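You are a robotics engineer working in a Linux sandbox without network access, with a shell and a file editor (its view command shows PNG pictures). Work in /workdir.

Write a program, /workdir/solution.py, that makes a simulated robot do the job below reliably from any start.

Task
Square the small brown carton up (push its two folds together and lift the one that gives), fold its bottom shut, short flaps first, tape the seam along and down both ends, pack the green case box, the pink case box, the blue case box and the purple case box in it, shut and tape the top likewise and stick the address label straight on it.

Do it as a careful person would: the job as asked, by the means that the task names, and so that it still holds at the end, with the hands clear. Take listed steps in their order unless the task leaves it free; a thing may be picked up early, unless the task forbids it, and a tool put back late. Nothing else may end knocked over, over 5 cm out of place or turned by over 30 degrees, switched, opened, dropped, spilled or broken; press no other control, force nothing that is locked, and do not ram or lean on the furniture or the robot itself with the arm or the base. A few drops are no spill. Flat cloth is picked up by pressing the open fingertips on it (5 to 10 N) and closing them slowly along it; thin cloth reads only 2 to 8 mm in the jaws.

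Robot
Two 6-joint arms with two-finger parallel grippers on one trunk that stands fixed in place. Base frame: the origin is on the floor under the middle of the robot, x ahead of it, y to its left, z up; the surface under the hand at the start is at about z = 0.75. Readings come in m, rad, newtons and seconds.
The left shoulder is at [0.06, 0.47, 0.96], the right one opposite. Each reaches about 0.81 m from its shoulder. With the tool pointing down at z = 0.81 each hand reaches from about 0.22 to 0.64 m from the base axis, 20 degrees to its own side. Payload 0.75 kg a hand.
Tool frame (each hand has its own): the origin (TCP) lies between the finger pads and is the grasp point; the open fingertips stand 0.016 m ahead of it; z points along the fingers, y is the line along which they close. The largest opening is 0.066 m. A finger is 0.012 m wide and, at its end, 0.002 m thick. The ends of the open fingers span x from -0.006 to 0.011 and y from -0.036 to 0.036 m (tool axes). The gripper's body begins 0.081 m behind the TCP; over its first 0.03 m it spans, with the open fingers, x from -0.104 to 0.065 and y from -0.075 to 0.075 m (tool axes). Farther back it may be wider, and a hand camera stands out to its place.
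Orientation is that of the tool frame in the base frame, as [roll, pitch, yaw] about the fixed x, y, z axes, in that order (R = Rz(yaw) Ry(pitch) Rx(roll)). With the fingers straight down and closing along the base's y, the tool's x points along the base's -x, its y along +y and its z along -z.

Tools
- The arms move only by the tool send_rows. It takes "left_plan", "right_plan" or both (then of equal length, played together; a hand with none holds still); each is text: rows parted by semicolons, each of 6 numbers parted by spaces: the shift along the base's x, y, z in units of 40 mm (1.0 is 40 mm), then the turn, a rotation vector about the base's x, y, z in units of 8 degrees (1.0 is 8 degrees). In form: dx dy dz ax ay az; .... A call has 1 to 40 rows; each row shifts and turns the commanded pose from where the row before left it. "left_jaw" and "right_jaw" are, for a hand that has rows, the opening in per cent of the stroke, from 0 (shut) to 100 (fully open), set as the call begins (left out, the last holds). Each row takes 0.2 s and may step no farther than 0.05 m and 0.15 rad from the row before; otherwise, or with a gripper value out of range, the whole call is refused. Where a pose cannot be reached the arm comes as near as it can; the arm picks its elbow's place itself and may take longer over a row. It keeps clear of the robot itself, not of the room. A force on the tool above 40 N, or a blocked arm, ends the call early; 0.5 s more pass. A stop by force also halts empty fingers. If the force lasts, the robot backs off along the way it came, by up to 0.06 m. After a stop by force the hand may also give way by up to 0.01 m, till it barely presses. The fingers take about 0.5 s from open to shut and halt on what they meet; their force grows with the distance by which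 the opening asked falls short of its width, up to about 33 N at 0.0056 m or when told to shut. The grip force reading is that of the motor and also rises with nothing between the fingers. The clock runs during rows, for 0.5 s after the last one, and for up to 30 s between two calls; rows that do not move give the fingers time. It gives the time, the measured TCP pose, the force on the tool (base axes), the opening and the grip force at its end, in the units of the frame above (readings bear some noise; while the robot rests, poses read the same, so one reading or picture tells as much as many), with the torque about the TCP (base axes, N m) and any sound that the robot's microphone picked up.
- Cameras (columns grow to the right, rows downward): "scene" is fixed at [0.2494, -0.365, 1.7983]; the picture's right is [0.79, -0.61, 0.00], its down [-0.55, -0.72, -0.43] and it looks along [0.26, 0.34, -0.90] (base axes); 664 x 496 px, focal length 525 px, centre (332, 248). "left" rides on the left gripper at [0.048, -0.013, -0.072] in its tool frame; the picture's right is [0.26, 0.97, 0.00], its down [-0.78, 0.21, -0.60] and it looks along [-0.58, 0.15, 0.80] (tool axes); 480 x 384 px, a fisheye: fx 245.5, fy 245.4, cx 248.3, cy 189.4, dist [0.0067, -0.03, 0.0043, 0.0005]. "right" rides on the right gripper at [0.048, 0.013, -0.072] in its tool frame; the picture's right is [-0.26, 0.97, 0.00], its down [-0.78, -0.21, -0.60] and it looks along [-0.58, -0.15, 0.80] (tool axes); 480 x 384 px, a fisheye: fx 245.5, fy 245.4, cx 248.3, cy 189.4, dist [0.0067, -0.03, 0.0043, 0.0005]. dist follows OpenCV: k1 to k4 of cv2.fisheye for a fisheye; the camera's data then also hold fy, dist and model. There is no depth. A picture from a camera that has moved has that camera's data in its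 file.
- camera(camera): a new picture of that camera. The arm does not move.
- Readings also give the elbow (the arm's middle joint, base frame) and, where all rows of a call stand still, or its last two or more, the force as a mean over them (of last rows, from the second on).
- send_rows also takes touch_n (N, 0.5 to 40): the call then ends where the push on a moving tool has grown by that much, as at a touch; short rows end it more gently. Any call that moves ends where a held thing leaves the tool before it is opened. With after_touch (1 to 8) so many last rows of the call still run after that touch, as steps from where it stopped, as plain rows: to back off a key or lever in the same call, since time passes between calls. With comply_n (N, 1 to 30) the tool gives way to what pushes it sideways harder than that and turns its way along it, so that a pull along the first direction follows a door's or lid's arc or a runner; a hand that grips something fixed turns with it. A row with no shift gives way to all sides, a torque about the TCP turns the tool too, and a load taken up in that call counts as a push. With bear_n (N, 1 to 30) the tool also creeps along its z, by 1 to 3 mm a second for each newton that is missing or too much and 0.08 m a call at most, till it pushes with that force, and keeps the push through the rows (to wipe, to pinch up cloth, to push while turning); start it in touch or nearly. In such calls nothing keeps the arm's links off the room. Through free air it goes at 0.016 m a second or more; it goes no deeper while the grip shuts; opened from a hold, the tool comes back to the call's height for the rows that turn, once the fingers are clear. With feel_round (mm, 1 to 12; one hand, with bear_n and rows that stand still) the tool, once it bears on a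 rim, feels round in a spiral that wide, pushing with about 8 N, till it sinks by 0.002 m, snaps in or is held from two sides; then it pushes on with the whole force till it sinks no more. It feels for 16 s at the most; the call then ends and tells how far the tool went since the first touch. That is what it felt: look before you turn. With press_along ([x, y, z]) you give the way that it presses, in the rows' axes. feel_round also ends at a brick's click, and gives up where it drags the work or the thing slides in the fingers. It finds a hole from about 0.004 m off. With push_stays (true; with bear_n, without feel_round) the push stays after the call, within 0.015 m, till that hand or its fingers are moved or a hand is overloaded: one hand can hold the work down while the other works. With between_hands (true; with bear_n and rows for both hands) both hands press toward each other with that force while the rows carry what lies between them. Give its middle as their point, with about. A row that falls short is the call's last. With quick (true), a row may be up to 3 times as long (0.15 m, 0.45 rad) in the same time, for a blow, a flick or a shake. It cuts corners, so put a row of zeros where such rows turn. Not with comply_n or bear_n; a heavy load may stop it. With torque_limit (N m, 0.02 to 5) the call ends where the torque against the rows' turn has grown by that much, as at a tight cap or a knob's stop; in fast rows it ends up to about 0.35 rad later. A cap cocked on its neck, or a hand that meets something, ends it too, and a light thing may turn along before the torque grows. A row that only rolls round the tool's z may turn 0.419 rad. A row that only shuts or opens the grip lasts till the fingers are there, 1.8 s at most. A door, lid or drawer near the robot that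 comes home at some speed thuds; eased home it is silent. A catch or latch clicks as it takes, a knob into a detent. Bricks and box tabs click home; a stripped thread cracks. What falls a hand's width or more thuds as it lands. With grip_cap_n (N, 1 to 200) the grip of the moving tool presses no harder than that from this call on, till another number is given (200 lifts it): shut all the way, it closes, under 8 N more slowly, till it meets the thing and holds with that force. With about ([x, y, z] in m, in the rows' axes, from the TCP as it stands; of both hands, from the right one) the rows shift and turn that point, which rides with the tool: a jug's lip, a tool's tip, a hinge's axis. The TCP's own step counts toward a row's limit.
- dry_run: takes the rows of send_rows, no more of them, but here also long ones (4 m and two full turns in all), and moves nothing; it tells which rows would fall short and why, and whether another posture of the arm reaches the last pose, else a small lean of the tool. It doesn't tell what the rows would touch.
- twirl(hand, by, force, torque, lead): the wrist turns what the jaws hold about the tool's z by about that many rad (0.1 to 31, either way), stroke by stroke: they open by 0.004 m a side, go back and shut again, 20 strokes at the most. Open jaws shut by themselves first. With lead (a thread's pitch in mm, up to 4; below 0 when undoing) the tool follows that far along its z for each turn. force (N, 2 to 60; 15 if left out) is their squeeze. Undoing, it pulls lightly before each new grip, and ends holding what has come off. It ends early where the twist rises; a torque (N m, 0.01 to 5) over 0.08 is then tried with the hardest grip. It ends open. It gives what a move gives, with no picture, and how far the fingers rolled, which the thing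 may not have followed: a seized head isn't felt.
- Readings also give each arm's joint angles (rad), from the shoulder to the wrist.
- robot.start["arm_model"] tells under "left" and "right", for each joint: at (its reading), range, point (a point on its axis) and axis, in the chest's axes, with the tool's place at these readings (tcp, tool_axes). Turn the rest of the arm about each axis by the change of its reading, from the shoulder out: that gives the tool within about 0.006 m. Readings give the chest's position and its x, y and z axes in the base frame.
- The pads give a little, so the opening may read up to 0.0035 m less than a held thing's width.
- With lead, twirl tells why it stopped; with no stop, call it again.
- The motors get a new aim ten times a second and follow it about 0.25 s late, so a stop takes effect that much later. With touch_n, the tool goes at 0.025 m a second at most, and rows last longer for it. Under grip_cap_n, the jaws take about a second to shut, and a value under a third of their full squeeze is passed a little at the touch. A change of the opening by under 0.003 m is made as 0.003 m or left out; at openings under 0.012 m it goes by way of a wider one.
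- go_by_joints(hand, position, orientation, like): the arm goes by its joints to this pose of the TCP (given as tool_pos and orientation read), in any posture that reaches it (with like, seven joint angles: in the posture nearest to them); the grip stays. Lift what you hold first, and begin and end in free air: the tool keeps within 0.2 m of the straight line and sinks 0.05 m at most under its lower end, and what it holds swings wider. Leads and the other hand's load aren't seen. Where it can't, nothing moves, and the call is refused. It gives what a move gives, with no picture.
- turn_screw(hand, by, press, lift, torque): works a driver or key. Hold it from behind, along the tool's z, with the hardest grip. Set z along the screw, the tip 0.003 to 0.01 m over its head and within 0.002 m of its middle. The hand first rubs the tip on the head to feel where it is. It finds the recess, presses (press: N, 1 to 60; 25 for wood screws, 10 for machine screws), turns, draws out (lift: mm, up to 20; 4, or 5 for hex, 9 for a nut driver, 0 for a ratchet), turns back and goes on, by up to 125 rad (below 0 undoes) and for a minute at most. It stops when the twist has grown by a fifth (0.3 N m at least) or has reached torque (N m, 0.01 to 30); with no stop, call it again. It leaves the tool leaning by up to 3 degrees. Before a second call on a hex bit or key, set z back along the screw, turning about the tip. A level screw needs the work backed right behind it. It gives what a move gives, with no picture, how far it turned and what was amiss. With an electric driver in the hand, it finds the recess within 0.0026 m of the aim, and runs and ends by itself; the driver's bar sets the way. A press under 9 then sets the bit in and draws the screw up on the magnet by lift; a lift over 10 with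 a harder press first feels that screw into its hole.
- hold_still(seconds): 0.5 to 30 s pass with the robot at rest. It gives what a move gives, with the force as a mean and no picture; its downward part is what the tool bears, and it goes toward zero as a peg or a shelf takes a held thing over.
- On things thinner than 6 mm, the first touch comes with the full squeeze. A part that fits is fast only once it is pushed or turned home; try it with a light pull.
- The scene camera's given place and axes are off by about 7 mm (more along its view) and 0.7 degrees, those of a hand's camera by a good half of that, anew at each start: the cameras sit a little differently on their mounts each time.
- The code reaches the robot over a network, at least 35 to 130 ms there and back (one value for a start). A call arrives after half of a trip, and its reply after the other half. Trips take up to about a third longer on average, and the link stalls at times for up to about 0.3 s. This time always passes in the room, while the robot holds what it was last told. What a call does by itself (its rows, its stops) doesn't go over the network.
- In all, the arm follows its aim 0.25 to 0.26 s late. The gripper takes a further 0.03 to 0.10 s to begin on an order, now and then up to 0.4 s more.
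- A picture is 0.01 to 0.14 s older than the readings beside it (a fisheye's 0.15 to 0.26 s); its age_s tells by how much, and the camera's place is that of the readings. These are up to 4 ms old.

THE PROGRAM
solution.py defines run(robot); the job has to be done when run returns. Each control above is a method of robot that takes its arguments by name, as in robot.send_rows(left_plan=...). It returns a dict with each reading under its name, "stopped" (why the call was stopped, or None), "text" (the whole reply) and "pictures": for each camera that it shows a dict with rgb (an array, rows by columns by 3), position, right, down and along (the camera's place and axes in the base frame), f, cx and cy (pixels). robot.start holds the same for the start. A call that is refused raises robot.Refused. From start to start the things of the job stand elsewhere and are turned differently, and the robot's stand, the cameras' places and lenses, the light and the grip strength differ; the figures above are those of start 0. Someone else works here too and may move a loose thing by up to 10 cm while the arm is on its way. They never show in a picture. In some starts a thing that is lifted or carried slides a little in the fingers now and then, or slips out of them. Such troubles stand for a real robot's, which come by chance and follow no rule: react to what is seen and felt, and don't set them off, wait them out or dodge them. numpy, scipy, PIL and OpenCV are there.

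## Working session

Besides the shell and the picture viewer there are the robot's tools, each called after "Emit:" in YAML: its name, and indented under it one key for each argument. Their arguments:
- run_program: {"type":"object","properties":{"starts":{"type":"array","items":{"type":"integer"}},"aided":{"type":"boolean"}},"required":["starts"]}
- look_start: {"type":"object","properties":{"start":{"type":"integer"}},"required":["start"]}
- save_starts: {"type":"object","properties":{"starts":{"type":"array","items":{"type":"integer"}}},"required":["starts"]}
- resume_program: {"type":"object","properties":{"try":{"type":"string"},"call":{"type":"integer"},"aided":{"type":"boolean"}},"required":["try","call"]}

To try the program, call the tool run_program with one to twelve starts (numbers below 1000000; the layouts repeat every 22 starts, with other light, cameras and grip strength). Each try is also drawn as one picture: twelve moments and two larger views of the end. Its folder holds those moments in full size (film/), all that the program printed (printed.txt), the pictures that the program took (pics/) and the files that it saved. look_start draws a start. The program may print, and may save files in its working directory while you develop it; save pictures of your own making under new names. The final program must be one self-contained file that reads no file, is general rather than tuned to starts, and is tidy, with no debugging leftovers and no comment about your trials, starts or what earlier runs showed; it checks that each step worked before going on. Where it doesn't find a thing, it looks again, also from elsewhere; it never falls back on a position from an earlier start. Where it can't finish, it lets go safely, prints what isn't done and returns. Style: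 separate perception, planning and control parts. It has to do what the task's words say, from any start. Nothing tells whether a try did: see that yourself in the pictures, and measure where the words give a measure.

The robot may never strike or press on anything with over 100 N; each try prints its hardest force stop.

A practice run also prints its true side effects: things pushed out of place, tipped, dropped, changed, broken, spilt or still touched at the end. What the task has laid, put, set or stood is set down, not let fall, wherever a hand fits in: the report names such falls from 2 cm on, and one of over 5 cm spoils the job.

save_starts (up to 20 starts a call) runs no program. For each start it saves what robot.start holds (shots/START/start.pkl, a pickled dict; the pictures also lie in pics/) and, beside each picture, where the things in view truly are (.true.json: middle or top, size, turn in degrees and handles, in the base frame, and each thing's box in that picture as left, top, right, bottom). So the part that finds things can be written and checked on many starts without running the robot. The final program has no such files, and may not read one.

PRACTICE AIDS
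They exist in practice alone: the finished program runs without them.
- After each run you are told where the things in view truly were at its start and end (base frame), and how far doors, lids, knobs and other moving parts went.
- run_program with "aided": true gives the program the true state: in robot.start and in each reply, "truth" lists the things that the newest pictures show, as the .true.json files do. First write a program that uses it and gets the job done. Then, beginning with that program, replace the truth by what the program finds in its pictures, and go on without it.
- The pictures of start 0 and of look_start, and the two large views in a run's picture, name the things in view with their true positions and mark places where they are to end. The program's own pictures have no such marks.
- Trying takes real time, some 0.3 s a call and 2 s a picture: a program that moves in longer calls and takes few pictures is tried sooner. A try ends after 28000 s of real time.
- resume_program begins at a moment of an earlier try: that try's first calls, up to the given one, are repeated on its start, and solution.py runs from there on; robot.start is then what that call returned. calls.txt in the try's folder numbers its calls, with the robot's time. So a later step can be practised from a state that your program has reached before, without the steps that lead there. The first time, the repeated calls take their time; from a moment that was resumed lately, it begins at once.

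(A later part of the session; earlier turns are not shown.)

```bash
cd /workdir && ls && wc -l final/*.py && cat build.py && cat tools/margin.py && cat tools/fin.py
```

```text
__pycache__
build.py
exp
final
mk.sh
pics
runs
shots
solution.py
src
start0
tools
view
   164 final/a_geometry.py
   364 final/b_vision.py
   395 final/c_things.py
   206 final/d_planning.py
   266 final/e_control.py
   134 final/f_looking.py
   382 final/g_boxes.py
   248 final/h_erecting.py
   124 final/i_folding.py
   238 final/j_taping.py
   143 final/k_label.py
   130 final/y_job.py
  2794 total
#!/usr/bin/env python3
"""build.py [final] | [from=RUNNO:step] [until=step] [trace=a,b] [truths=1] [looks=1] [extra=file]"""
import sys,glob,pickle,re
src=''.join(open(f).read() for f in sorted(glob.glob('/workdir/final/[a-y]_*.py')))
if sys.argv[1:]!=['final']:
    D=dict(a.split('=') for a in sys.argv[1:])
    for k in D:
        if D[k].isdigit(): D[k]=int(D[k])
    if 'trace' in D: D['trace']=D['trace'].split(',')
    if 'from' in D:
        no,step=D.pop('from').split(':'); d=glob.glob('/workdir/runs/%s*'%(no if '_' in no else no.zfill(3)))
        d=[x for x in d if x.endswith(no)] if '_' in no else d; assert len(d)==1,d
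        D['resume']=d[0]+'/ck_%s.pkl'%step
        print('resume',d[0].split('/')[-1],re.search(r'== %s #(\d+)'%step,open((glob.glob(d[0]+'/log.txt')+[d[0]+'/printed.txt'])[0]).read()).group(1))
    src+='\nDEV=%r\n'%D+open('/workdir/tools/dev.py').read()
    if 'extra' in D: src+=open(D['extra']).read()
open('/workdir/solution.py','w').write(src)
"""margin.py steps(a,b) n [code]: runs steps in the mock with the carton anywhere within its station's tolerance"""
import sys,glob,pickle,io,contextlib,time,os,collections
os.environ['OMP_NUM_THREADS']=os.environ['OPENBLAS_NUM_THREADS']='1'
HOOK='''
def trial(start,N,name,seed):
    SAG[:]=0; PLAY[:]=0; PLAY_UNDER_LOAD[:]=0; STIFFNESS[:]=1e9; m=_Mock(start); rng=np.random.default_rng(seed)
    if 'gun' not in N: c=Carton(N['carton']); N['gun']=np.array([.62,corners(c.shape)[:,1].min()-.165,GUN_HEIGHT,5,0,0])
    Scout.look=lambda self,camera,sought=None:dict.fromkeys(self.world.things,True); mock_more(m)
    for h in HANDS: m.q[h]=PARKED[h].copy(); m.cmd[h]=fk(h,PARKED[h]); start[h+'_joint angles']=np.insert(PARKED[h],2,0)
    job=m.job=Job(m); w=job.world; job.scout.surveyed=True; job.body.adrift=set()
    for n in ('gun','feeder'): w.expect(n,N[n],np.ones(6))
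    w.wall=w['gun'][1]-WALL_BEYOND_GUN
    end,step=name.split('_'); top=end=='top'
    job.scout.lying={'carton','gun','feeder'}
    if not top or step=='pack':
        for c,(x,y) in zip(COLOURS,((.33,.44),(.47,.44),(.4,.56),(.54,.56))):
            w.expect(c,resting_box(x,y,heading([x,y,0]-shoulder('left'))+rng.uniform(-15,15),.054),np.ones(7)); job.scout.lying.add(c)
    up={'short':(0,0,0,0),'fork':(80,0,80,0),'long':(87,36,87,0),'tape':(88,53,88,53),'pack':(0,0,0,0),'toT':(88,53,88,53),'toF':(0,0,0,0)}.get(step,(90,)*4)
    wish={'short':FOLDING_STATION,'fork':FOLDING_STATION,'long':FOLDING_STATION,'toT':FOLDING_STATION,'toF':PACKING_STATION,'pack':PACKING_STATION,'flip':PACKING_STATION}.get(step,TAPING_STATION)
    c=Carton([0,0,0,0,0,rng.uniform(-3,3),*(np.array(up)+rng.uniform(-3,3,4)*(np.array(up)<85))]+[90*top]*4); c=job.erecting.station(c,wish)
    d=rz(rng.uniform(0,360))@X*.014*rng.random()**.5; dy=rng.uniform(-5,5); c=c.but(place=(c.middle+d)[:2],yaw=c.yaw+dy); w.expect('carton',c.numbers,np.ones(14))
    def tape():
        job.taping.take_gun(); job.taping.tape(end); job.taping.put_gun(); job.taping.inspect(end)
    def pack():
        for c in COLOURS: job.boxes.pack(c); assert c in job.boxes.packed,c
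    f={'short':lambda:job.folding.short_flaps(124 if top else 137),'fork':job.folding.bend_near_flap,'long':job.folding.long_flaps,'tape':tape,'pack':pack,
       'flip':job.erecting.turn_over,'label':lambda:(job.labelling.take(),job.labelling.stick()),'toT':lambda:job.erecting.slide(TAPING_STATION),
       'toP':lambda:job.erecting.slide(PACKING_STATION),'toF':lambda:job.erecting.slide(FOLDING_STATION)}[step]
    where='(%.0f %.0f %.0f)'%(*c.middle[:2]*1e3,c.yaw)
    try: f()
    except (Trouble,AssertionError) as e: return where,'%r %s'%(e,[t.name for t in _tb.extract_tb(e.__traceback__)][-5:-1]),m.worst
    return where,None,m.worst
'''
def one(a):
    name,seed=a; s=int(os.environ.get('S',seed%22))
    G={'__name__':'m'}; exec(open('/workdir/tools/F.py').read(),G); N=G['true_numbers'](G['truth'](s))
    src=''.join(open(f).read() for f in sorted(glob.glob('/workdir/final/[a-y]_*.py')))
    dev=open('/workdir/tools/dev.py').read()
    exec(compile(src+'\nDEV={"mock":1}\n'+(sys.argv[3] if len(sys.argv)>3 else '')+'\nimport traceback as _tb\n_print=print\n'+open('/workdir/tools/mock_hooks.py').read()+HOOK,'sol','exec'),G)
    return s,*G['trial'](pickle.load(open('/workdir/shots/%d/start.pkl'%s,'rb')),N,name,seed)
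if __name__=='__main__':
    from multiprocessing import Pool
    with Pool(2) as P:
        for name in sys.argv[1].split(','):
            t=time.time(); R=P.map(one,[(name,k) for k in range(int(sys.argv[2]))]); W={}
            for r in R:
                for k,v in r[3].items(): k=k.split(':')[0]+' '+k.split(' ',1)[1]; W[k]=min(W.get(k,9),v)
            F=collections.defaultdict(list)
            for r in R:
                if r[2]: F[r[2][:110]].append('%d%s'%r[:2])
            print('%s: %d of %d fail (%.0fs);'%(name,sum(map(len,F.values())),len(R),time.time()-t),'; '.join('%s %.1f'%(k,v*1e3) for k,v in W.items()))
            for k,v in F.items(): print('    ',k,' '.join(v[:8]))
"""fin.py RUN [starts]: verification sheet for runs without a log: both walls after bottom and top tape, packed carton, end"""
import sys,glob,re,cv2,numpy as np
exec(open('/workdir/tools/F.py').read())
rows=[]
for d in sorted(glob.glob('/workdir/runs/%s_start*'%sys.argv[1]),key=lambda d:int(d.split('start')[-1])):
    if len(sys.argv)>2 and d.split('start')[-1] not in sys.argv[2:]: continue
    js=sorted(glob.glob(d+'/pics/*.json'),key=lambda f:int(os.path.basename(f).split('_')[0])); J=[json.load(open(f)) for f in js]; ims=[]; at={}
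    for top in (0,1):
        c=Carton([*TAPING_STATION[:2],0,TAPING_STATION[2],0,0]+[90]*4+[90*top]*4)
        for h in HANDS:
            face=END_FLAP[h]; want=[c.hinges[face]-pointing(-rz(heading(c.out[face])-s)@X,36+e)[:,2]*(.25+m) for s in (15,30,45) for e in (0,10,-10) for m in (0,.04)]
            k=[i for i,(f,j) in enumerate(zip(js,J)) if h in os.path.basename(f) and np.linalg.norm(np.array(want)-j['position'],axis=1).min()<.042
               and unit(c.hinges[face]-j['position'])@(np.column_stack([j['right'],j['down'],j['along']])@[0,-.27,.96])>.93 and i>20 and (top or 1)]
            k=[i for i in k if i+1<len(js) and i>0 and ('left' in os.path.basename(js[i-1]) or 'scene' in os.path.basename(js[i-1]) or 1)]
            if top==0: k=[i for i in k if J[i]['position'][2]>1.045]
            else: k=[i for i in k if J[i]['position'][2]<1.045]
            if k: at[top]=k[-1]
            ims.append(cv2.rotate(cv2.imread(js[k[-1]][:-5]+'.png'),cv2.ROTATE_180)[144:384,60:420] if k else np.zeros((240,360,3),np.uint8))
    # the packed carton: the scene picture, between the two tapings, in which the four colours show most inside it
    best=(0,None); c=Carton([*FOLDING_STATION[:2],0,FOLDING_STATION[2],0,0]+[0]*4+[90]*4)
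    for i in range(at.get(0,0),at.get(1,len(js))):
        if 'scene' in os.path.basename(js[i]):
            p=loadpic(js[i][:-5]+'.png'); v=View(p,(np.array(p['position']),np.column_stack([p['right'],p['down'],p['along']])))
            px=v.project(np.array([c.at(a,b,-.01) for a in np.arange(-.12,.12,.004) for b in np.arange(-.085,.085,.004)]))
            s=sum(np.sqrt(v.read(v.like(k),px).sum()) for k in COLOURS)
            if s>best[0]: best=(s,i)
    last=max(i for i,f in enumerate(js) if 'scene' in os.path.basename(f))
    for i,y in ((best[1],-.11),(last,-.16)):
        if i is None: ims.append(np.zeros((240,240,3),np.uint8)); continue
        p=loadpic(js[i][:-5]+'.png'); P=(np.array([.42,y,.83])-p['position'])@np.column_stack([p['right'],p['down'],p['along']]); c=P[:2]/P[2]*p['f']+[p['cx'],p['cy']]; s=int(.36*p['f']/P[2])
        ims.append(cv2.resize(cv2.getRectSubPix(cv2.imread(js[i][:-5]+'.png'),(s,s),tuple(c)),(240,240),interpolation=cv2.INTER_CUBIC))
    r=cv2.resize(np.hstack(ims),None,fx=.75,fy=.75,interpolation=cv2.INTER_AREA); cv2.putText(r,d.split('start')[-1],(4,16),0,.6,(0,0,255),2); rows.append(r)
cv2.imwrite('/workdir/view/a.png',np.vstack(rows))
```

```bash
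cd /workdir && cat final/k_label.py final/y_job.py
```

```text
# ======================================================================================
# The steps: the address label
# ======================================================================================

PINCH = np.array([PINCH_DEPTH - LABEL[0] / 2, 0, 0])
PINCH_PITCH = 22
LABEL_ASIDE = 0.042
LAYING_HEIGHTS = (0.11, 0.055, 0.012)
MOST_SKEW = 8
HANGING_DOUBT = (0.003, 0.003, 0.001, 3, 1, 5)
STUCK_DOUBT = (0.008, 0.006, 0.0005, 0.3, 0.3, 5)
LABEL_BALLS = np.array([[x, y, -0.5 * (x + 0.05), 0.02] for x in (-0.03, 0, 0.03) for y in (-0.02, 0.02)])


def label_grip(roll, skew):
    """The tool's pose in the label's frame: one finger over and one under the end that overhangs the feeder."""
    return with_tip(PINCH, pointing(rz(skew) @ X, PINCH_PITCH, roll))


def label_hold(roll, skew):
    """The tool's pose at which a label that was pinched so hangs straight ahead, with neither side lower."""
    return with_tip(PINCH, ry(PINCH_PITCH) @ pointing(rz(skew) @ X, 0, roll))


class Labelling(Skill):
    """Peels the label off its feeder with the left hand and sticks it on the carton."""

    def __init__(self, body, scout):
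        super().__init__(body, scout)
        self.laid, self.skew = False, None

    def _to_label(self, *grip):
        place, axes = label_pose(self.world['feeder'])
        pinch = compose((place, axes), label_grip(*grip))
        return [backed(pinch, 0.07), backed(pinch, 0.03), pinch,
                *[shifted(pinch, axes @ [-back, 0, up]) for back, up in ((0.01, 0.012), (0.05, 0.04), (0.10, 0.085))]]

    def _pinches(self):
        """The ways to pinch the label from which it can be laid, each with its cost."""
        room, found = self.body.room('left', ['carton', 'right'], 0), []

        def laying(*grip):
            return [compose(self._label_at(height), label_hold(*grip)) for height in LAYING_HEIGHTS]

        for roll, skew in itertools.product((90, -90), range(-45, 31, 5)):
            with contextlib.suppress(NoRoom):
                found.append((abs(skew) / 10 + 3 * choose(room, laying, [(0, roll, skew)], PARKED['left'])[2], roll, skew))
        return found

    def take(self):
        body, arm = self.body, self.arms['left']
        self.scout.examine(self.doubt)
        grip = body.approach('left', self._to_label, self._pinches(), 0.03, without=['feeder'])
        before = self.world['feeder']
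        if not self.scout.sees('feeder', LYING_DOUBT / 2, 'left', 'scene') or norm((self.world['feeder'] - before)[:2]) > 0.015:
            return self.scout.locate('feeder')
        poses = self._to_label(*grip)
        body.move(left=poses[1])
        body.settle('left')
        body.move(0.03, left=poses[2])
        body.settle('left')
        body.move(jaws={'left': 0}, grip=200, rest=0.8)
        arm.load = Load('label', inverse(label_hold(*grip)), hanging_label(), LABEL_BALLS, 0)
        for pose in poses[3:]:
            body.move(0.03, left=pose)
        self._hover()
        if label_on_feeder(body.view('scene'), self.world['feeder']):
            arm.load = None
            raise Trouble('the label was not peeled off')

    def put_back(self):
        """Lets go of the label over its feeder."""
        poses = [self.holding('left', shifted(label_pose(self.world['feeder']), Z * height)) for height in (0.09, 0.02)]
        self.body.approach('left', lambda: poses, [(0,)], without=['feeder'])
        self.body.move(0.03, left=poses[1])
        self.arms['left'].load = None
        self.body.move(jaws={'left': 0.014}, left=backed(poses[1], 0.05))

    def _label_at(self, height, back=0.0):
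        """The label with its pinched end so high over its place. While the drooping far end rests
        on the carton, the pinched end comes down along an arc about it."""
        carton, free = self.carton, LABEL[0] - PINCH_DEPTH
        ahead = free - math.sqrt(free ** 2 - min(height, 0.055) ** 2)
        return carton.at(back - ahead, LABEL_ASIDE, TOP + height), rz(carton.yaw - 90)

    def _laying(self, height, back=0.0):
        return self.holding('left', self._label_at(height, back))

    def _hover(self):
        self.body.approach('left', lambda: [self._laying(height) for height in LAYING_HEIGHTS], [(0,)], without=['carton'])

    def _dab(self, along, height, yaw, pitch, force=0.0):
        """The two open right fingertips side by side over the label."""
        carton = self.carton
        return (*with_tip(carton.at(along, LABEL_ASIDE, TOP + height), pointing(rz(yaw) @ carton.along, pitch)), -Z * force)

    def stick(self):
        body = self.body
        spots = (-0.042, -0.014, 0.014, 0.042)
        self._hover()
        options = [(abs(yaw) / 20 + abs(pitch - 62) / 10, yaw, pitch) for yaw in (0, 15, 30) for pitch in (55, 62, 70)]
        lean = body.approach('right', lambda *lean: [self._dab(-0.13, 0.06, *lean), *[self._dab(a, 0.01, *lean) for a in spots]],
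                             options, 0.048, without=['carton', 'left'])
        self.confirm()
        body.move(left=self._laying(0.08))
        if not self.check_load('left', 'scene', HANGING_DOUBT, self.carton.shape):
            self.check_load('left', 'right', HANGING_DOUBT, self.carton.shape)
        body.move(0.03, left=self._laying(0.075))
        body.settle('left')
        body.move(0.02, left=[self._laying(height) for height in (0.055, 0.04, 0.025, 0.012)])
        body.settle('left', tries=1)

        def press(along):
            body.move(0.04, right=[self._dab(along, 0.016, *lean), self._dab(along, 0.003, *lean, 8)], rest=0.6)

        body.move(right=self._dab(spots[0], 0.025, *lean))
        body.settle('right', tries=2)
        press(spots[0])
        away = [self._laying(0.012, 0.03), self._laying(0.03, 0.07)]
        self.arms['left'].load, self.laid = None, True
        body.move(jaws={'left': 0.014}, rest=0.6)
        body.move(0.02, left=away)
        self.scout.park('left')
        for before, along in zip(spots, spots[1:]):
            body.move(0.04, right=self._dab(before, 0.016, *lean))
            press(along)
        body.move(0.04, right=self._dab(spots[-1], 0.05, *lean))
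        self.scout.park('right')

    def inspect(self):
        """Finds the label on the carton, from above or else with a hand's camera, and measures how straight it lies."""
        self.scout.locate('carton', self.doubt)
        place, axes = self.carton.at(0, LABEL_ASIDE, TOP), rz(self.carton.yaw - 90)
        for hand in (None, *HANDS):
            if hand is None or self.scout.look_from(hand, *place[:2], 0.28, 150 * SIDE[hand], 70, 0, place[2]):
                pose = fit_held(self.scout.view, LABEL_SHAPE, (place, axes), np.zeros(3), STUCK_DOUBT, self.carton.shape)
                if pose is not None:
                    self.skew = heading(axes.T @ pose[1][:, 0])
                    return
        self.laid = not label_on_feeder(self.body.view('scene'), self.world['feeder'])
        raise Trouble('the label is not on the carton')


# ======================================================================================
# The job
# ======================================================================================

MOST_TRIES = 10


class Job:
    """Chooses each step from how things stand, so that a step that went wrong is simply chosen again."""

    def __init__(self, robot):
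        self.world = World()
        self.body = Body(robot, self.world)
        self.scout = Scout(self.body)
        self.boxes, self.erecting, self.folding, self.taping, self.labelling = [
            kind(self.body, self.scout) for kind in (Boxes, Erecting, Folding, Taping, Labelling)]
        self.tries, self.upset = collections.Counter(), False

    def _opening(self, carton):
        if carton.shear > -9:
            return 'stand', self.erecting.stand_up
        if near := self.boxes.in_way(0.56):
            return 'clear ' + near[0], lambda: self.boxes.clear_away(near)
        if carton.is_flat and self.tries['flat'] < 4 and self.erecting.better_place():
            return 'flat', self.erecting.place_flat
        if far := self.boxes.in_way():
            return 'clear ' + far[0], lambda: self.boxes.clear_away(far)
        return 'square', self.erecting.square

    def _at(self, station, name, step):
        """The step, unless the carton has first to be brought to the station."""
        if self.erecting.stands_at(station):
            return name, step
        return 'slide to ' + name, lambda: self.erecting.slide(station)

    def _closing(self, carton, end):
        if carton.upper[[LEFT, RIGHT]].min() < 60:
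            return self._at(FOLDING_STATION, end + ' short', lambda: self.folding.short_flaps(137 if end == 'bottom' else 124))
        if carton.upper[NEAR] < 26:
            return self._at(FOLDING_STATION, end + ' fork', self.folding.bend_near_flap)
        if carton.upper[[NEAR, FAR]].min() < 44:
            return self._at(FOLDING_STATION, end + ' long', self.folding.long_flaps)
        return self._at(TAPING_STATION, end + ' tape', lambda: self.taping.tape(end))

    def _on_carton(self):
        """The next step for the carton, or None."""
        carton, sealed = Carton(self.world['carton']), self.taping.sealed
        if carton.roll:
            return ('flip', self.erecting.turn_over) if sealed else self._opening(carton)
        end = 'top' if carton.lower.min() > 45 else 'bottom'
        if astray := self.boxes.in_way():
            return 'clear ' + astray[0], lambda: self.boxes.clear_away(astray)
        for colour in COLOURS:
            if end == 'top' and colour not in self.boxes.packed:
                return self._at(PACKING_STATION, colour, lambda: self.boxes.pack(colour))
        if end not in self.taping.taped:
            return self._closing(carton, end)
        if end not in sealed:
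            return end + ' inspect', lambda: self.taping.inspect(end)
        if end == 'bottom':
            return self._at(PACKING_STATION, 'flip', self.erecting.turn_over)
        if self.body.arms['left'].load is not None:
            return 'label', self.labelling.stick
        if not self.labelling.laid:
            return self._at(TAPING_STATION, 'peel', self.labelling.take)
        return ('label inspect', self.labelling.inspect) if self.labelling.skew is None else None

    def next_step(self):
        """The name and the action of what is to be done now, or None when nothing is left."""
        if self.upset:
            return 'recover', self.recover
        if not self.scout.surveyed:
            return 'survey', self.scout.survey
        step = self._on_carton()
        needs_gun = step is not None and step[0] in ('bottom tape', 'top tape')
        if self.body.arms['right'].load is not None:
            return step if needs_gun else ('gun back', self.taping.put_gun)
        return ('gun', self.taping.take_gun) if needs_gun or 'gun' in self.world.fallen else step

    def _hands_off(self):
        for hand in HANDS:
            self.boxes.back_off(hand)

    def recover(self):
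        """Takes the hands off what they touch, and finds out how things stand."""
        self._hands_off()
        self.boxes.set_down_held()
        if self.scout.surveyed:
            self.scout.take_stock()
            self.boxes.look_inside()
            for name in sorted(self.scout.lying - set(self.world.things)):
                self.scout.search(name)
        self.upset = False

    def attempt(self, name, step):
        self.tries[name] += 1
        try:
            step()
        except (Trouble, self.body.robot.Refused, ArithmeticError, LookupError, ValueError) as trouble:
            print(f'Trouble at "{name}": {trouble}')
            self.upset = True

    def undone(self):
        done = {'squaring the carton': 'carton' in self.world and Carton(self.world['carton']).shear > -9,
                **{f'shutting and taping the {end}': end in self.taping.sealed for end in ('bottom', 'top')},
                **{f'packing the {colour} box': colour in self.boxes.packed for colour in COLOURS},
                'putting the tape gun back': 'gun' in self.scout.lying - self.world.fallen,
                'sticking the label on straight': self.labelling.skew is not None and abs(self.labelling.skew) < MOST_SKEW}
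        return [what for what, is_done in done.items() if not is_done]

    def leave(self):
        """Puts down whatever is still held, and takes the hands out of the way."""
        if self.upset:
            self.attempt('hands off', self._hands_off)
        self.attempt('box down', self.boxes.set_down_held)
        for arm in self.body.arms.values():
            if arm.load is not None and arm.load.name not in COLOURS:
                self.attempt('put back', self.taping.put_gun if arm.load.name == 'gun' else self.labelling.put_back)
            self.attempt('park', functools.partial(self.scout.park, arm.hand))

    def work(self):
        while (step := self.next_step()) and self.tries[step[0]] < MOST_TRIES * (3 if step[0] == 'recover' else 1):
            self.attempt(*step)
        self.leave()
        print('Not done: ' + ', '.join(self.undone()) if self.undone() else 'The job is done.')


def run(robot):
    Job(robot).work()
```

```bash
cd /workdir && cat final/d_planning.py final/e_control.py
```

```text
# ======================================================================================
# Planning: hand poses, and ways that keep clear of the room
# ======================================================================================

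TIP = 0.016
WIDE = 0.066
# How far the wrist may be from the shoulder: at work, and where a run of poses begins.
REACH, FREE_REACH = 0.588, 0.596
FURNITURE = Shape.joined([Shape.block((-0.13, 0, 0.73), (0.60, 1.6, 0.20)), Shape.block((-0.35, 0, 1.3), (0.2, 0.2, 1.0)),
                          Shape.block((0.90, -0.2, 0.88), (0.24, 1.0, 0.27))])
GUN_BALLS = np.array([[*GUN_ROLL + rz(a) @ X * 0.03, 0.033] for a in range(0, 360, 60)]
                     + [[x, 0.034, 0, 0.018] for x in np.arange(-0.28, -0.16, 0.025)]
                     + [[x, y, z, 0.014] for x, y in ((0, 0), (-0.012, 0.02), (-0.04, 0.015)) for z in (-0.015, 0.015)])


class NoRoom(Trouble):
    """No way was found for a move."""


def box_balls(width):
    return np.array([[x, *side * (box_size(width)[1:] - BOX[2]) * [0.7, 0.5], 0.022] for x in (-0.033, 0, 0.033) for side in (-1, 1)])


def hand_balls(hand, opening):
    """The hand as balls (x, y, z, radius) in the tool's frame."""
    balls = [(x, y, -0.085, 0.016) for x in (-0.01, 0.01) for y in np.linspace(-0.06, 0.06, 7)]
    balls += [(0, 0, z, 0.036) for z in (-0.125, -0.16, -0.20)]
    balls += [(0.047, -0.013 * SIDE[hand], -0.083, 0.019), (-0.05, 0, -0.118, 0.02)]
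    balls += [(-0.085, y, -0.122, 0.026) for y in (-0.008, 0.008)]
    for back in (0.002, 0.011, 0.022, 0.035, 0.050, 0.068):
        radius = 0.001 + 0.19 * back
        balls += [(x * (0.006 + 0.285 * back - radius), y * (opening / 2 + radius), TIP - back, radius)
                  for x in (-1, 1) for y in (-1, 1)]
    return np.array(balls)


def hand_gap(hand, pose, shape, opening, behind=0.01):
    """How near the hand, from so far behind its grasp point on, comes to a shape."""
    balls = hand_balls(hand, opening)
    balls = placed_balls(balls[balls[:, 2] < -behind], pose)
    return (shape.distance(balls[:, :3]) - balls[:, 3]).min()


def placed_balls(balls, pose):
    return np.column_stack([pose[0] + balls[:, :3] @ pose[1].T, balls[:, 3]])


def arm_balls(hand, q, balls):
    """The hand's balls at these joint angles, and seven more along the forearm and the upper arm."""
    pose, points, _ = chain(hand, q)
    base, elbow, wrist = points[1:4]
    links = [[*elbow + (wrist - elbow) * share, 0.032] for share in (0.82, 0.62, 0.42, 0.2)]
    links += [[*base + (elbow - base) * share, 0.05] for share in (1.0, 0.7, 0.4)]
    return np.vstack([placed_balls(balls, pose), links])


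def gaps(balls, others):
    """How far each ball is from the nearest of the others."""
    return (cdist(balls[:, :3], others[:, :3]) - others[:, 3]).min(1) - balls[:, 3]


class Room:
    """What an arm, with these balls for its hand and load, has to keep clear of. `wall` is the least y that is free.
    `top` is the direction in the tool's frame of the load's upper side, which may not be turned down."""

    def __init__(self, hand, balls, shapes, wall, other_arm=None, top=None):
        self.hand, self.balls, self.wall, self.other_arm, self.top = hand, balls, wall, other_arm, top
        self.shape = Shape.joined([FURNITURE, *shapes])

    def clearance(self, q):
        if self.top is not None and fk(self.hand, q)[1][2] @ self.top < -0.2:
            return -1.0
        balls = arm_balls(self.hand, q, self.balls)
        least = (self.shape.distance(balls[:, :3]) - balls[:, 3]).min()
        outer = balls[:len(self.balls)][np.hypot(self.balls[:, 0], self.balls[:, 1]) > 0.045]
        least = min(least, gaps(outer, balls[-7:]).min() + 0.015, (balls[:, 1:3] - balls[:, 3:] - [self.wall, TABLE]).min())
        if self.other_arm is not None:
            least = min(least, gaps(balls, self.other_arm).min() - 0.008)
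        return least


def clear_options(hand, make, options, shapes, opening, least=0.004, behind=0.01):
    """Those options at whose poses the hand keeps clear of the shapes, one for each pose; tight ones cost more."""
    kept = []
    for cost, *arguments in options:
        gap = min(hand_gap(hand, pose[:2], shape, opening, behind) for pose, shape in zip(make(*arguments), shapes))
        if gap >= least:
            kept.append((cost + max(0, 1 - (gap - least) / 0.01), *arguments))
    return kept


def with_tip(tip, axes, across=0.0):
    """The pose that has its fingertip there; `across` picks a point off the middle, along the tool's y."""
    return np.array(tip) - axes @ [0, across, TIP], axes


def tip_of(pose):
    return pose[0] + pose[1][:, 2] * TIP


def pointing(way, pitch, roll=0):
    """Axes of a hand that points along a level direction, pitched down; unrolled, its jaws close level."""
    return frame(way * cos(pitch) - Z * sin(pitch), np.cross(Z, way)) @ rz(roll)


def between(a, b, share):
    return a[0] + (b[0] - a[0]) * share, turn(rotvec(b[1] @ a[1].T) * share) @ a[1]


def nearest(hand, pose, q):
    """The joint angles for a pose that lie nearest to q, or None."""
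    return min(ik(hand, pose[:2]), key=lambda found: np.abs(found - q).sum(), default=None)


def strain(hand, q):
    """From 0 up: how near joint angles come to their limits, to a straight wrist and to full reach."""
    to_limit = min((q - JOINT_MIN).min(), (JOINT_MAX - q).min())
    return (max(0, 1 - to_limit / 0.3) ** 2 + max(0, 1 - abs(q[4]) / 0.4) ** 2
            + max(0, (stretch(hand, fk(hand, q)) - 0.54) / 0.06) ** 2)


def postures(hand, poses):
    """Every run of joint angles that follows the poses without a jump."""
    dense = [poses[0][:2]]
    for a, b in zip(poses, poses[1:]):
        count = math.ceil(max(norm(b[0] - a[0]) / 0.04, norm(rotvec(b[1] @ a[1].T)) / 0.25, 1e-3))
        dense += [between(a, b, (k + 1) / count) for k in range(count)]
    if stretch(hand, dense[0]) > FREE_REACH or any(stretch(hand, pose) > REACH for pose in dense[1:]):
        return
    for first in ik(hand, dense[0]):
        run = [first]
        for pose in dense[1:]:
            q = nearest(hand, pose, run[-1])
            if q is None or np.abs(q - run[-1]).max() > 0.9:
                break
            run.append(q)
        else:
            yield run


def choose(room, make, options, now, least=0.004, roomy=0.02, laziness=0.06):
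    """Each option is a cost and the arguments from which `make` makes poses. Gives the arguments of the
    best one that the arm can follow in the clear, the joint angles with which it begins, and its whole cost."""
    hand = room.hand
    runs = [(cost + 2 * max(strain(hand, q) for q in run) + laziness * np.abs(run[0] - now).sum(), run, arguments)
            for cost, *arguments in options for run in postures(hand, make(*arguments))]
    best, result = np.inf, None
    for cost, run, arguments in sorted(runs, key=lambda r: r[0]):
        if cost >= best:
            break
        clearance = min(room.clearance(q) for q in run)
        cost += 2 * max(0, 1 - (clearance - least) / roomy) ** 2
        if clearance >= least and cost < best:
            best, result = cost, (arguments, run[0], cost)
    if result is None:
        raise NoRoom(f'the {hand} hand has no room for the next move')
    return result


def free_way(room, start, goal, margin=0.025):
    """Joint angles to pass on the way from start to goal. Near either end less than the margin will do."""
    hand, rng = room.hand, np.random.default_rng(0)
    ends = [(fk(hand, q), min(margin, room.clearance(q))) for q in (start, goal)]

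    def clear(a, b):
        count = math.ceil(max((np.abs(b - a) * [6, 6, 5, 2, 2, 1.5]).max() / 0.2, 1))
        for q in np.linspace(a, b, count + 1)[rng.permutation(count + 1)]:
            at = fk(hand, q)[0]
            if room.clearance(q) < min([margin] + [c + 0.2 * norm(at - pose[0]) for pose, c in ends]) - 0.002:
                return False
        return True

    stops = [start, goal]
    for (pose, _), q in zip(ends, (start, goal)):
        for back, up in ((0, 0.025), (0, 0.07), (0.06, 0), (0.05, 0.14), (0.12, 0.04)):
            stops.append(nearest(hand, shifted(pose, Z * up - pose[1][:, 2] * back), q))
    stops = stops[:2] + [q for q in stops[2:] if q is not None and stretch(hand, fk(hand, q)) < REACH]
    for extra in (0, 25, 60):
        for _ in range(extra):
            q = start + (goal - start) * rng.random() + rng.normal(size=6) * [0.35, 0.35, 0.35, 0.3, 0.4, 0.3]
            q = np.clip(q - [0, 0.25, 0.1, 0, 0, 0], JOINT_MIN + 0.1, JOINT_MAX - 0.1)
            if room.clearance(q) > margin and stretch(hand, fk(hand, q)) < 0.58:
                stops.append(q)
        length = cdist(stops, stops, 'minkowski', w=[4, 4, 3, 1, 1, 0.4])
        queue, done = [(length[0, 1], 0.0, (0,))], set()
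        while queue:
            _, gone, way = heapq.heappop(queue)
            if way[-1] in done or (len(way) > 1 and not clear(stops[way[-2]], stops[way[-1]])):
                continue
            if way[-1] == 1:
                return [stops[i] for i in way[1:]]
            done.add(way[-1])
            for i in set(range(len(stops))) - done:
                further = gone + length[way[-1], i] + 0.1
                heapq.heappush(queue, (further + length[i, 1], further, way + (i,)))
    raise NoRoom(f'the {hand} arm finds no free way')


def looking(hand, target, distance, bearing, elevation, roll=0):
    """The pose from which the hand's camera sees the target clear of the fingers, from that bearing."""
    sight = unit([-0.33, 0.09 * SIDE[hand], 0.94])
    towards = pointing(-rz(bearing) @ X, elevation, roll)
    axes = towards @ frame(sight, Y).T
    return target - towards[:, 2] * distance - axes @ [0.048, -0.013 * SIDE[hand], -0.072], axes


# ======================================================================================
# Control: soft joints with sag and friction, and the cameras
# ======================================================================================

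ROW_TIME = 0.2
STIFFNESS = np.array([170, 200, 350, 70, 300, 20.0])
SAG = np.array([0, 3.9, 1.5, 15, 7, 0]) * 1e-3
PLAY = np.array([2.2, 10, 6.8, 2.2, 4, 2.2]) * 1e-3
PLAY_UNDER_LOAD = np.array([0, 1.25, 0, 0, 0, 0]) * 1e-3
MOST_TRIM = np.array([0.01] * 3 + [0.07] * 3)


class Halt(Trouble):
    """The robot ended a move early."""


class Arm:
    """One arm: its true joint angles as wanted and as read, and the pose that the robot aims at."""

    def __init__(self, hand, world):
        self.hand, self.world = hand, world
        self.reading = self.goal = self.aim = self.anchor = None
        self.push, self.side, self.trim = np.zeros(3), np.ones(6), np.zeros(6)
        self.opening = self.gap = WIDE
        self.load = None

    @property
    def joints(self):
        return self.reading + self.world.offsets(self.hand)

    @property
    def pose(self):
        return fk(self.hand, self.joints)

    @property
    def wanted(self):
        return fk(self.hand, self.goal)

    @property
    def lag(self):
        """How far the hand is off its wanted place."""
        return self.pose[0] - self.wanted[0]

    def balls(self, opening=None):
        balls = hand_balls(self.hand, self.gap if opening is None else opening)
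        return balls if self.load is None else np.vstack([balls, placed_balls(self.load.balls, self.load.pose)])

    def rest_here(self):
        """After a stop the robot aims at the pose that it reads."""
        self.goal = self.anchor = self.joints
        self.aim, self.push, self.trim = fk(self.hand, self.reading), np.zeros(3), np.zeros(6)

    def aim_for(self, q, push):
        """The pose to command so that the arm gets to q and pushes with that force there."""
        (at, axes), points, joint_axes = chain(self.hand, q)

        def torque(place, force):
            return (np.cross(joint_axes, place - points) * force).sum(1)

        elbow, wrist = points[2:4]
        weight = (torque(0.3 * points[1] + 0.7 * elbow, -7.8 * Z) * (np.arange(6) < 2)
                  + torque((elbow + wrist) / 2, -7.4 * Z) * (np.arange(6) < 3)
                  + torque(wrist + axes @ [-0.008, 0, 0.085], -7.4 * Z))
        if self.load is None:
            target = q + torque(at + axes[:, 2] * TIP, push) / STIFFNESS
        else:
            target = q + (torque(at + axes @ self.load.pose[0], push)
                          + torque(at + axes @ self.load.middle, self.load.weight * Z)) / STIFFNESS
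        moved = (target - self.anchor) * self.side
        self.side = np.where(moved < -0.0015, -self.side, self.side)
        self.anchor = np.where((moved > 0) | (moved < -0.0015), target, self.anchor)
        lead = self.side * (PLAY + PLAY_UNDER_LOAD * np.abs(weight)) - SAG * weight
        at, axes = fk(self.hand, target + lead - self.world.offsets(self.hand))
        return at + self.trim[:3], turn(self.trim[3:]) @ axes

    def leg(self, step, speed, spin):
        """For a step, given as joint angles or as (place, axes[, push]): its count of rows, and its points."""
        start, pose, pushed = self.goal, self.wanted, self.push
        straight = isinstance(step, tuple)
        end = step[:2] if straight else fk(self.hand, step)
        push = np.array(step[2], float) if straight and len(step) > 2 else np.zeros(3)
        far, angle = norm(end[0] - pose[0]), norm(rotvec(end[1] @ pose[1].T))
        if not straight:
            change = np.abs(step - start)
            far, angle = max(far, change[:3].max() * 0.4), max(angle, change.max())

        def point(share):
            q = nearest(self.hand, between(pose, end, share), self.goal) if straight else start + (step - start) * share
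            if q is None or np.abs(q - self.goal).max() > 1.0:
                raise Trouble(f'the {self.hand} arm cannot follow its way')
            self.goal, self.push = q, pushed + (push - pushed) * share
            return self.aim_for(q, self.push)

        time = max(far / speed, math.degrees(angle) / spin, norm(push - pushed) / 25)
        return max(1, math.ceil(time / ROW_TIME - 1e-6)), point


class Load:
    """A held thing: its pose in the tool's frame, its shape, the balls that wrap it, and its weight.
    `rest` are joint angles at which it can be held out of the way."""

    def __init__(self, name, pose, shape, balls, weight, rest=None):
        self.name, self.pose, self.shape, self.balls, self.weight, self.rest = name, pose, shape, balls, weight, rest

    @property
    def middle(self):
        return self.pose[0] + self.pose[1] @ self.balls[:, :3].mean(0)


class Body:
    """Both arms and the cameras."""

    def __init__(self, robot, world):
        self.robot, self.world = robot, world
        self.arms = {hand: Arm(hand, world) for hand in HANDS}
        self.heard, self.adrift = '', set(HANDS)
        self._read(robot.start)
        for arm in self.arms.values():
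            arm.rest_here()

    def _read(self, reply):
        for hand, arm in self.arms.items():
            arm.reading = np.delete(np.array(reply[f'{hand}_joint angles'], float), 2)
            arm.gap = reply[f'{hand}_finger_gap']
        self.heard += str(reply.get('heard') or '')

    def _send(self, aims, openings, options):
        """Sends each hand through its list of commanded poses. Card that merely brushes past both fingers
        makes the robot stop as for a lost load; the move then goes on from there."""
        arms, last = [self.arms[hand] for hand in aims], [self.arms[hand].aim for hand in aims]
        rows, short = [], set()
        for k, poses in enumerate(zip(*aims.values())):
            steps = np.array([np.r_[(p - q) / 0.04, rotvec(R @ S.T) / math.radians(8)] for (p, R), (q, S) in zip(poses, last)])
            parts = math.ceil(max(np.linalg.norm(steps.reshape(-1, 3), axis=1).max() / 1.04, 1e-3))
            rows, last = rows + [(k, steps / parts)] * parts, poses
        for hand, opening in openings.items():
            self.arms[hand].opening = opening
            options = {**options, f'{hand}_jaw': min(100.0, 100 * opening / WIDE)}
        for first in range(0, len(rows), 40):
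            plans = {f'{hand}_plan': '; '.join(' '.join(f'{v:.5f}' for v in steps[i]) for _, steps in rows[first:first + 40])
                     for i, hand in enumerate(aims)}
            reply = self.robot.send_rows(**plans, **options)
            self._read(reply)
            short.update(hand for hand in aims if f'{hand} hand out of reach' in reply['text'])
            if not reply['stopped']:
                continue
            self.adrift.update(aims)
            brushed = re.search(r'row (\d+) \((left|right) hand\): the held thing left', reply['stopped'])
            if not brushed or self.arms[brushed[2]].load is not None:
                for arm in arms:
                    arm.rest_here()
                raise Halt(reply['stopped'])
            for arm in arms:
                arm.aim = fk(arm.hand, arm.reading)
            k = rows[min(first + int(brushed[1]), len(rows)) - 1][0]
            return self._send({hand: poses[k:] for hand, poses in aims.items()}, openings, options)
        for arm, pose in zip(arms, last):
            arm.aim = arm.aim_for(arm.joints, arm.push) if arm.hand in short else pose
        self.adrift |= short

    def move(self, speed=0.06, spin=30, jaws=None, rest=0, grip=None, **ways):
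        """Takes the hands through their steps together. `jaws` are openings; `rest` is a time at the end."""
        ways = {hand: way if isinstance(way, list) else [way] for hand, way in ways.items()}
        arms = [self.arms[hand] for hand in HANDS if hand in ways or hand in (jaws or {})]
        before = [(arm.goal, arm.push, arm.side, arm.anchor) for arm in arms]
        aims = {arm.hand: [] for arm in arms}
        try:
            for k in range(max(map(len, ways.values()), default=0)):
                legs = {hand: self.arms[hand].leg(way[k], speed, spin) for hand, way in ways.items() if k < len(way)}
                count = max(rows for rows, _ in legs.values())
                for arm, share in itertools.product(arms, np.arange(1, count + 1) / count):
                    aims[arm.hand].append(legs[arm.hand][1](share) if arm.hand in legs else (aims[arm.hand] or [arm.aim])[-1])
        except Trouble:
            for arm, state in zip(arms, before):
                arm.goal, arm.push, arm.side, arm.anchor = state
            raise
        for arm in arms:
            aims[arm.hand] += (aims[arm.hand] or [arm.aim])[-1:] * max(round(rest / ROW_TIME), not ways)
        self._send(aims, jaws or {}, {} if grip is None else {'grip_cap_n': grip})

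    def settle(self, *hands, within=0.0015, tries=3):
        """In free air: takes out what the hands are still off their wanted poses."""
        for _ in range(tries):
            aims = {}
            for arm in (self.arms[hand] for hand in hands):
                (at, axes), (want_at, want_axes) = arm.pose, arm.wanted
                if norm(tip_of(arm.pose) - tip_of(arm.wanted)) > within or norm(rotvec(axes @ want_axes.T)) > 0.015:
                    short = arm.goal - arm.joints
                    arm.side = np.where(np.abs(short) > 0.003, np.sign(short), arm.side)
                    arm.trim = np.clip(arm.trim + 0.8 * np.r_[want_at - at, rotvec(want_axes @ axes.T)], -MOST_TRIM, MOST_TRIM)
                    aims[arm.hand] = [arm.aim_for(arm.goal, arm.push)]
            if not aims:
                return
            self._send(aims, {}, {})

    def room(self, hand, without=(), opening=None):
        """The room as the hand finds it now, but for the named things or the other arm."""
        arm, other = self.arms[hand], self.arms[OTHER[hand]]
        shapes = [self.world.shape(name) for name in self.world.things if name not in without]
        other_arm = None if other.hand in without else arm_balls(other.hand, other.joints, other.balls())
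        top = None if arm.load is None else arm.load.pose[1][:, 2]
        return Room(hand, arm.balls(opening), shapes, self.world.wall, other_arm, top)

    def _by_joints(self, hand, q):
        """Has the robot itself take the arm to q by its joints, after which its aim is known. Tells whether it did."""
        arm = self.arms[hand]
        place, axes = arm.aim_for(q, np.zeros(3))
        try:
            reply = self.robot.go_by_joints(hand=hand, position=place.tolist(), like=np.insert(q, 2, 0).tolist(),
                                            orientation=Rotation.from_matrix(axes).as_euler('xyz').tolist())
        except self.robot.Refused:
            return False
        self._read(reply)
        if reply['stopped']:
            arm.rest_here()
            raise Halt(reply['stopped'])
        arm.goal, arm.aim, arm.push = q, (place, axes), np.zeros(3)
        self.adrift.discard(hand)
        return True

    def travel(self, hand, goal, opening=None):
        """Takes a hand through free air to those joint angles. Rows cannot lead the wrist through its straight
        position, so that part of the way is gone by the joints."""
        arm, jaws = self.arms[hand], None if opening is None else {hand: opening}
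        speed, spin = (0.16, 36) if arm.load is None else (0.1, 25)
        for _ in range(3):
            room = self.room(hand, opening=max(arm.gap, opening or 0))
            way, arm.trim = [arm.goal, *free_way(room, arm.goal, goal)], np.zeros(6)
            if hand in self.adrift and room.clearance(arm.joints) > 0.03:
                self._by_joints(hand, arm.goal)
            steps = []
            for a, b in zip(way, way[1:]):
                if a[4] * b[4] < 0:
                    before, after = (a + (b - a) * np.clip((a[4] - side * np.sign(a[4])) / (a[4] - b[4]), 0, 1) for side in (0.3, -0.3))
                    self.move(speed, spin, jaws, **{hand: steps + [before]})
                    self._by_joints(hand, after)
                    steps = []
                steps.append(b)
            self.move(speed, spin, jaws, **{hand: steps})
            off = arm.joints - goal
            if abs(goal[4]) < 0.3:
                off[[3, 5]] = off[3] + off[5]
            if np.abs(off).max() < 0.25:
                return
            arm.goal = arm.anchor = arm.joints
        raise Trouble(f'the {hand} arm did not get where it was sent')

    def approach(self, hand, make, options, opening=None, least=0.004, **room):
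        """Chooses among the options and goes to the first pose of the best. Gives that option's arguments."""
        arguments, q, _ = choose(self.room(hand, opening=opening, **room), make, options, self.arms[hand].goal, least)
        self.travel(hand, q, opening)
        return arguments

    def listen(self):
        """The sounds since this was last asked."""
        heard, self.heard = self.heard, ''
        return heard

    def wait(self, seconds):
        self._read(self.robot.hold_still(seconds=seconds))

    def view(self, camera):
        picture = self.robot.camera(camera=camera)['pictures'][camera]
        return self.world.view(camera, picture, self.arms[camera].reading if camera in HANDS else None)
```

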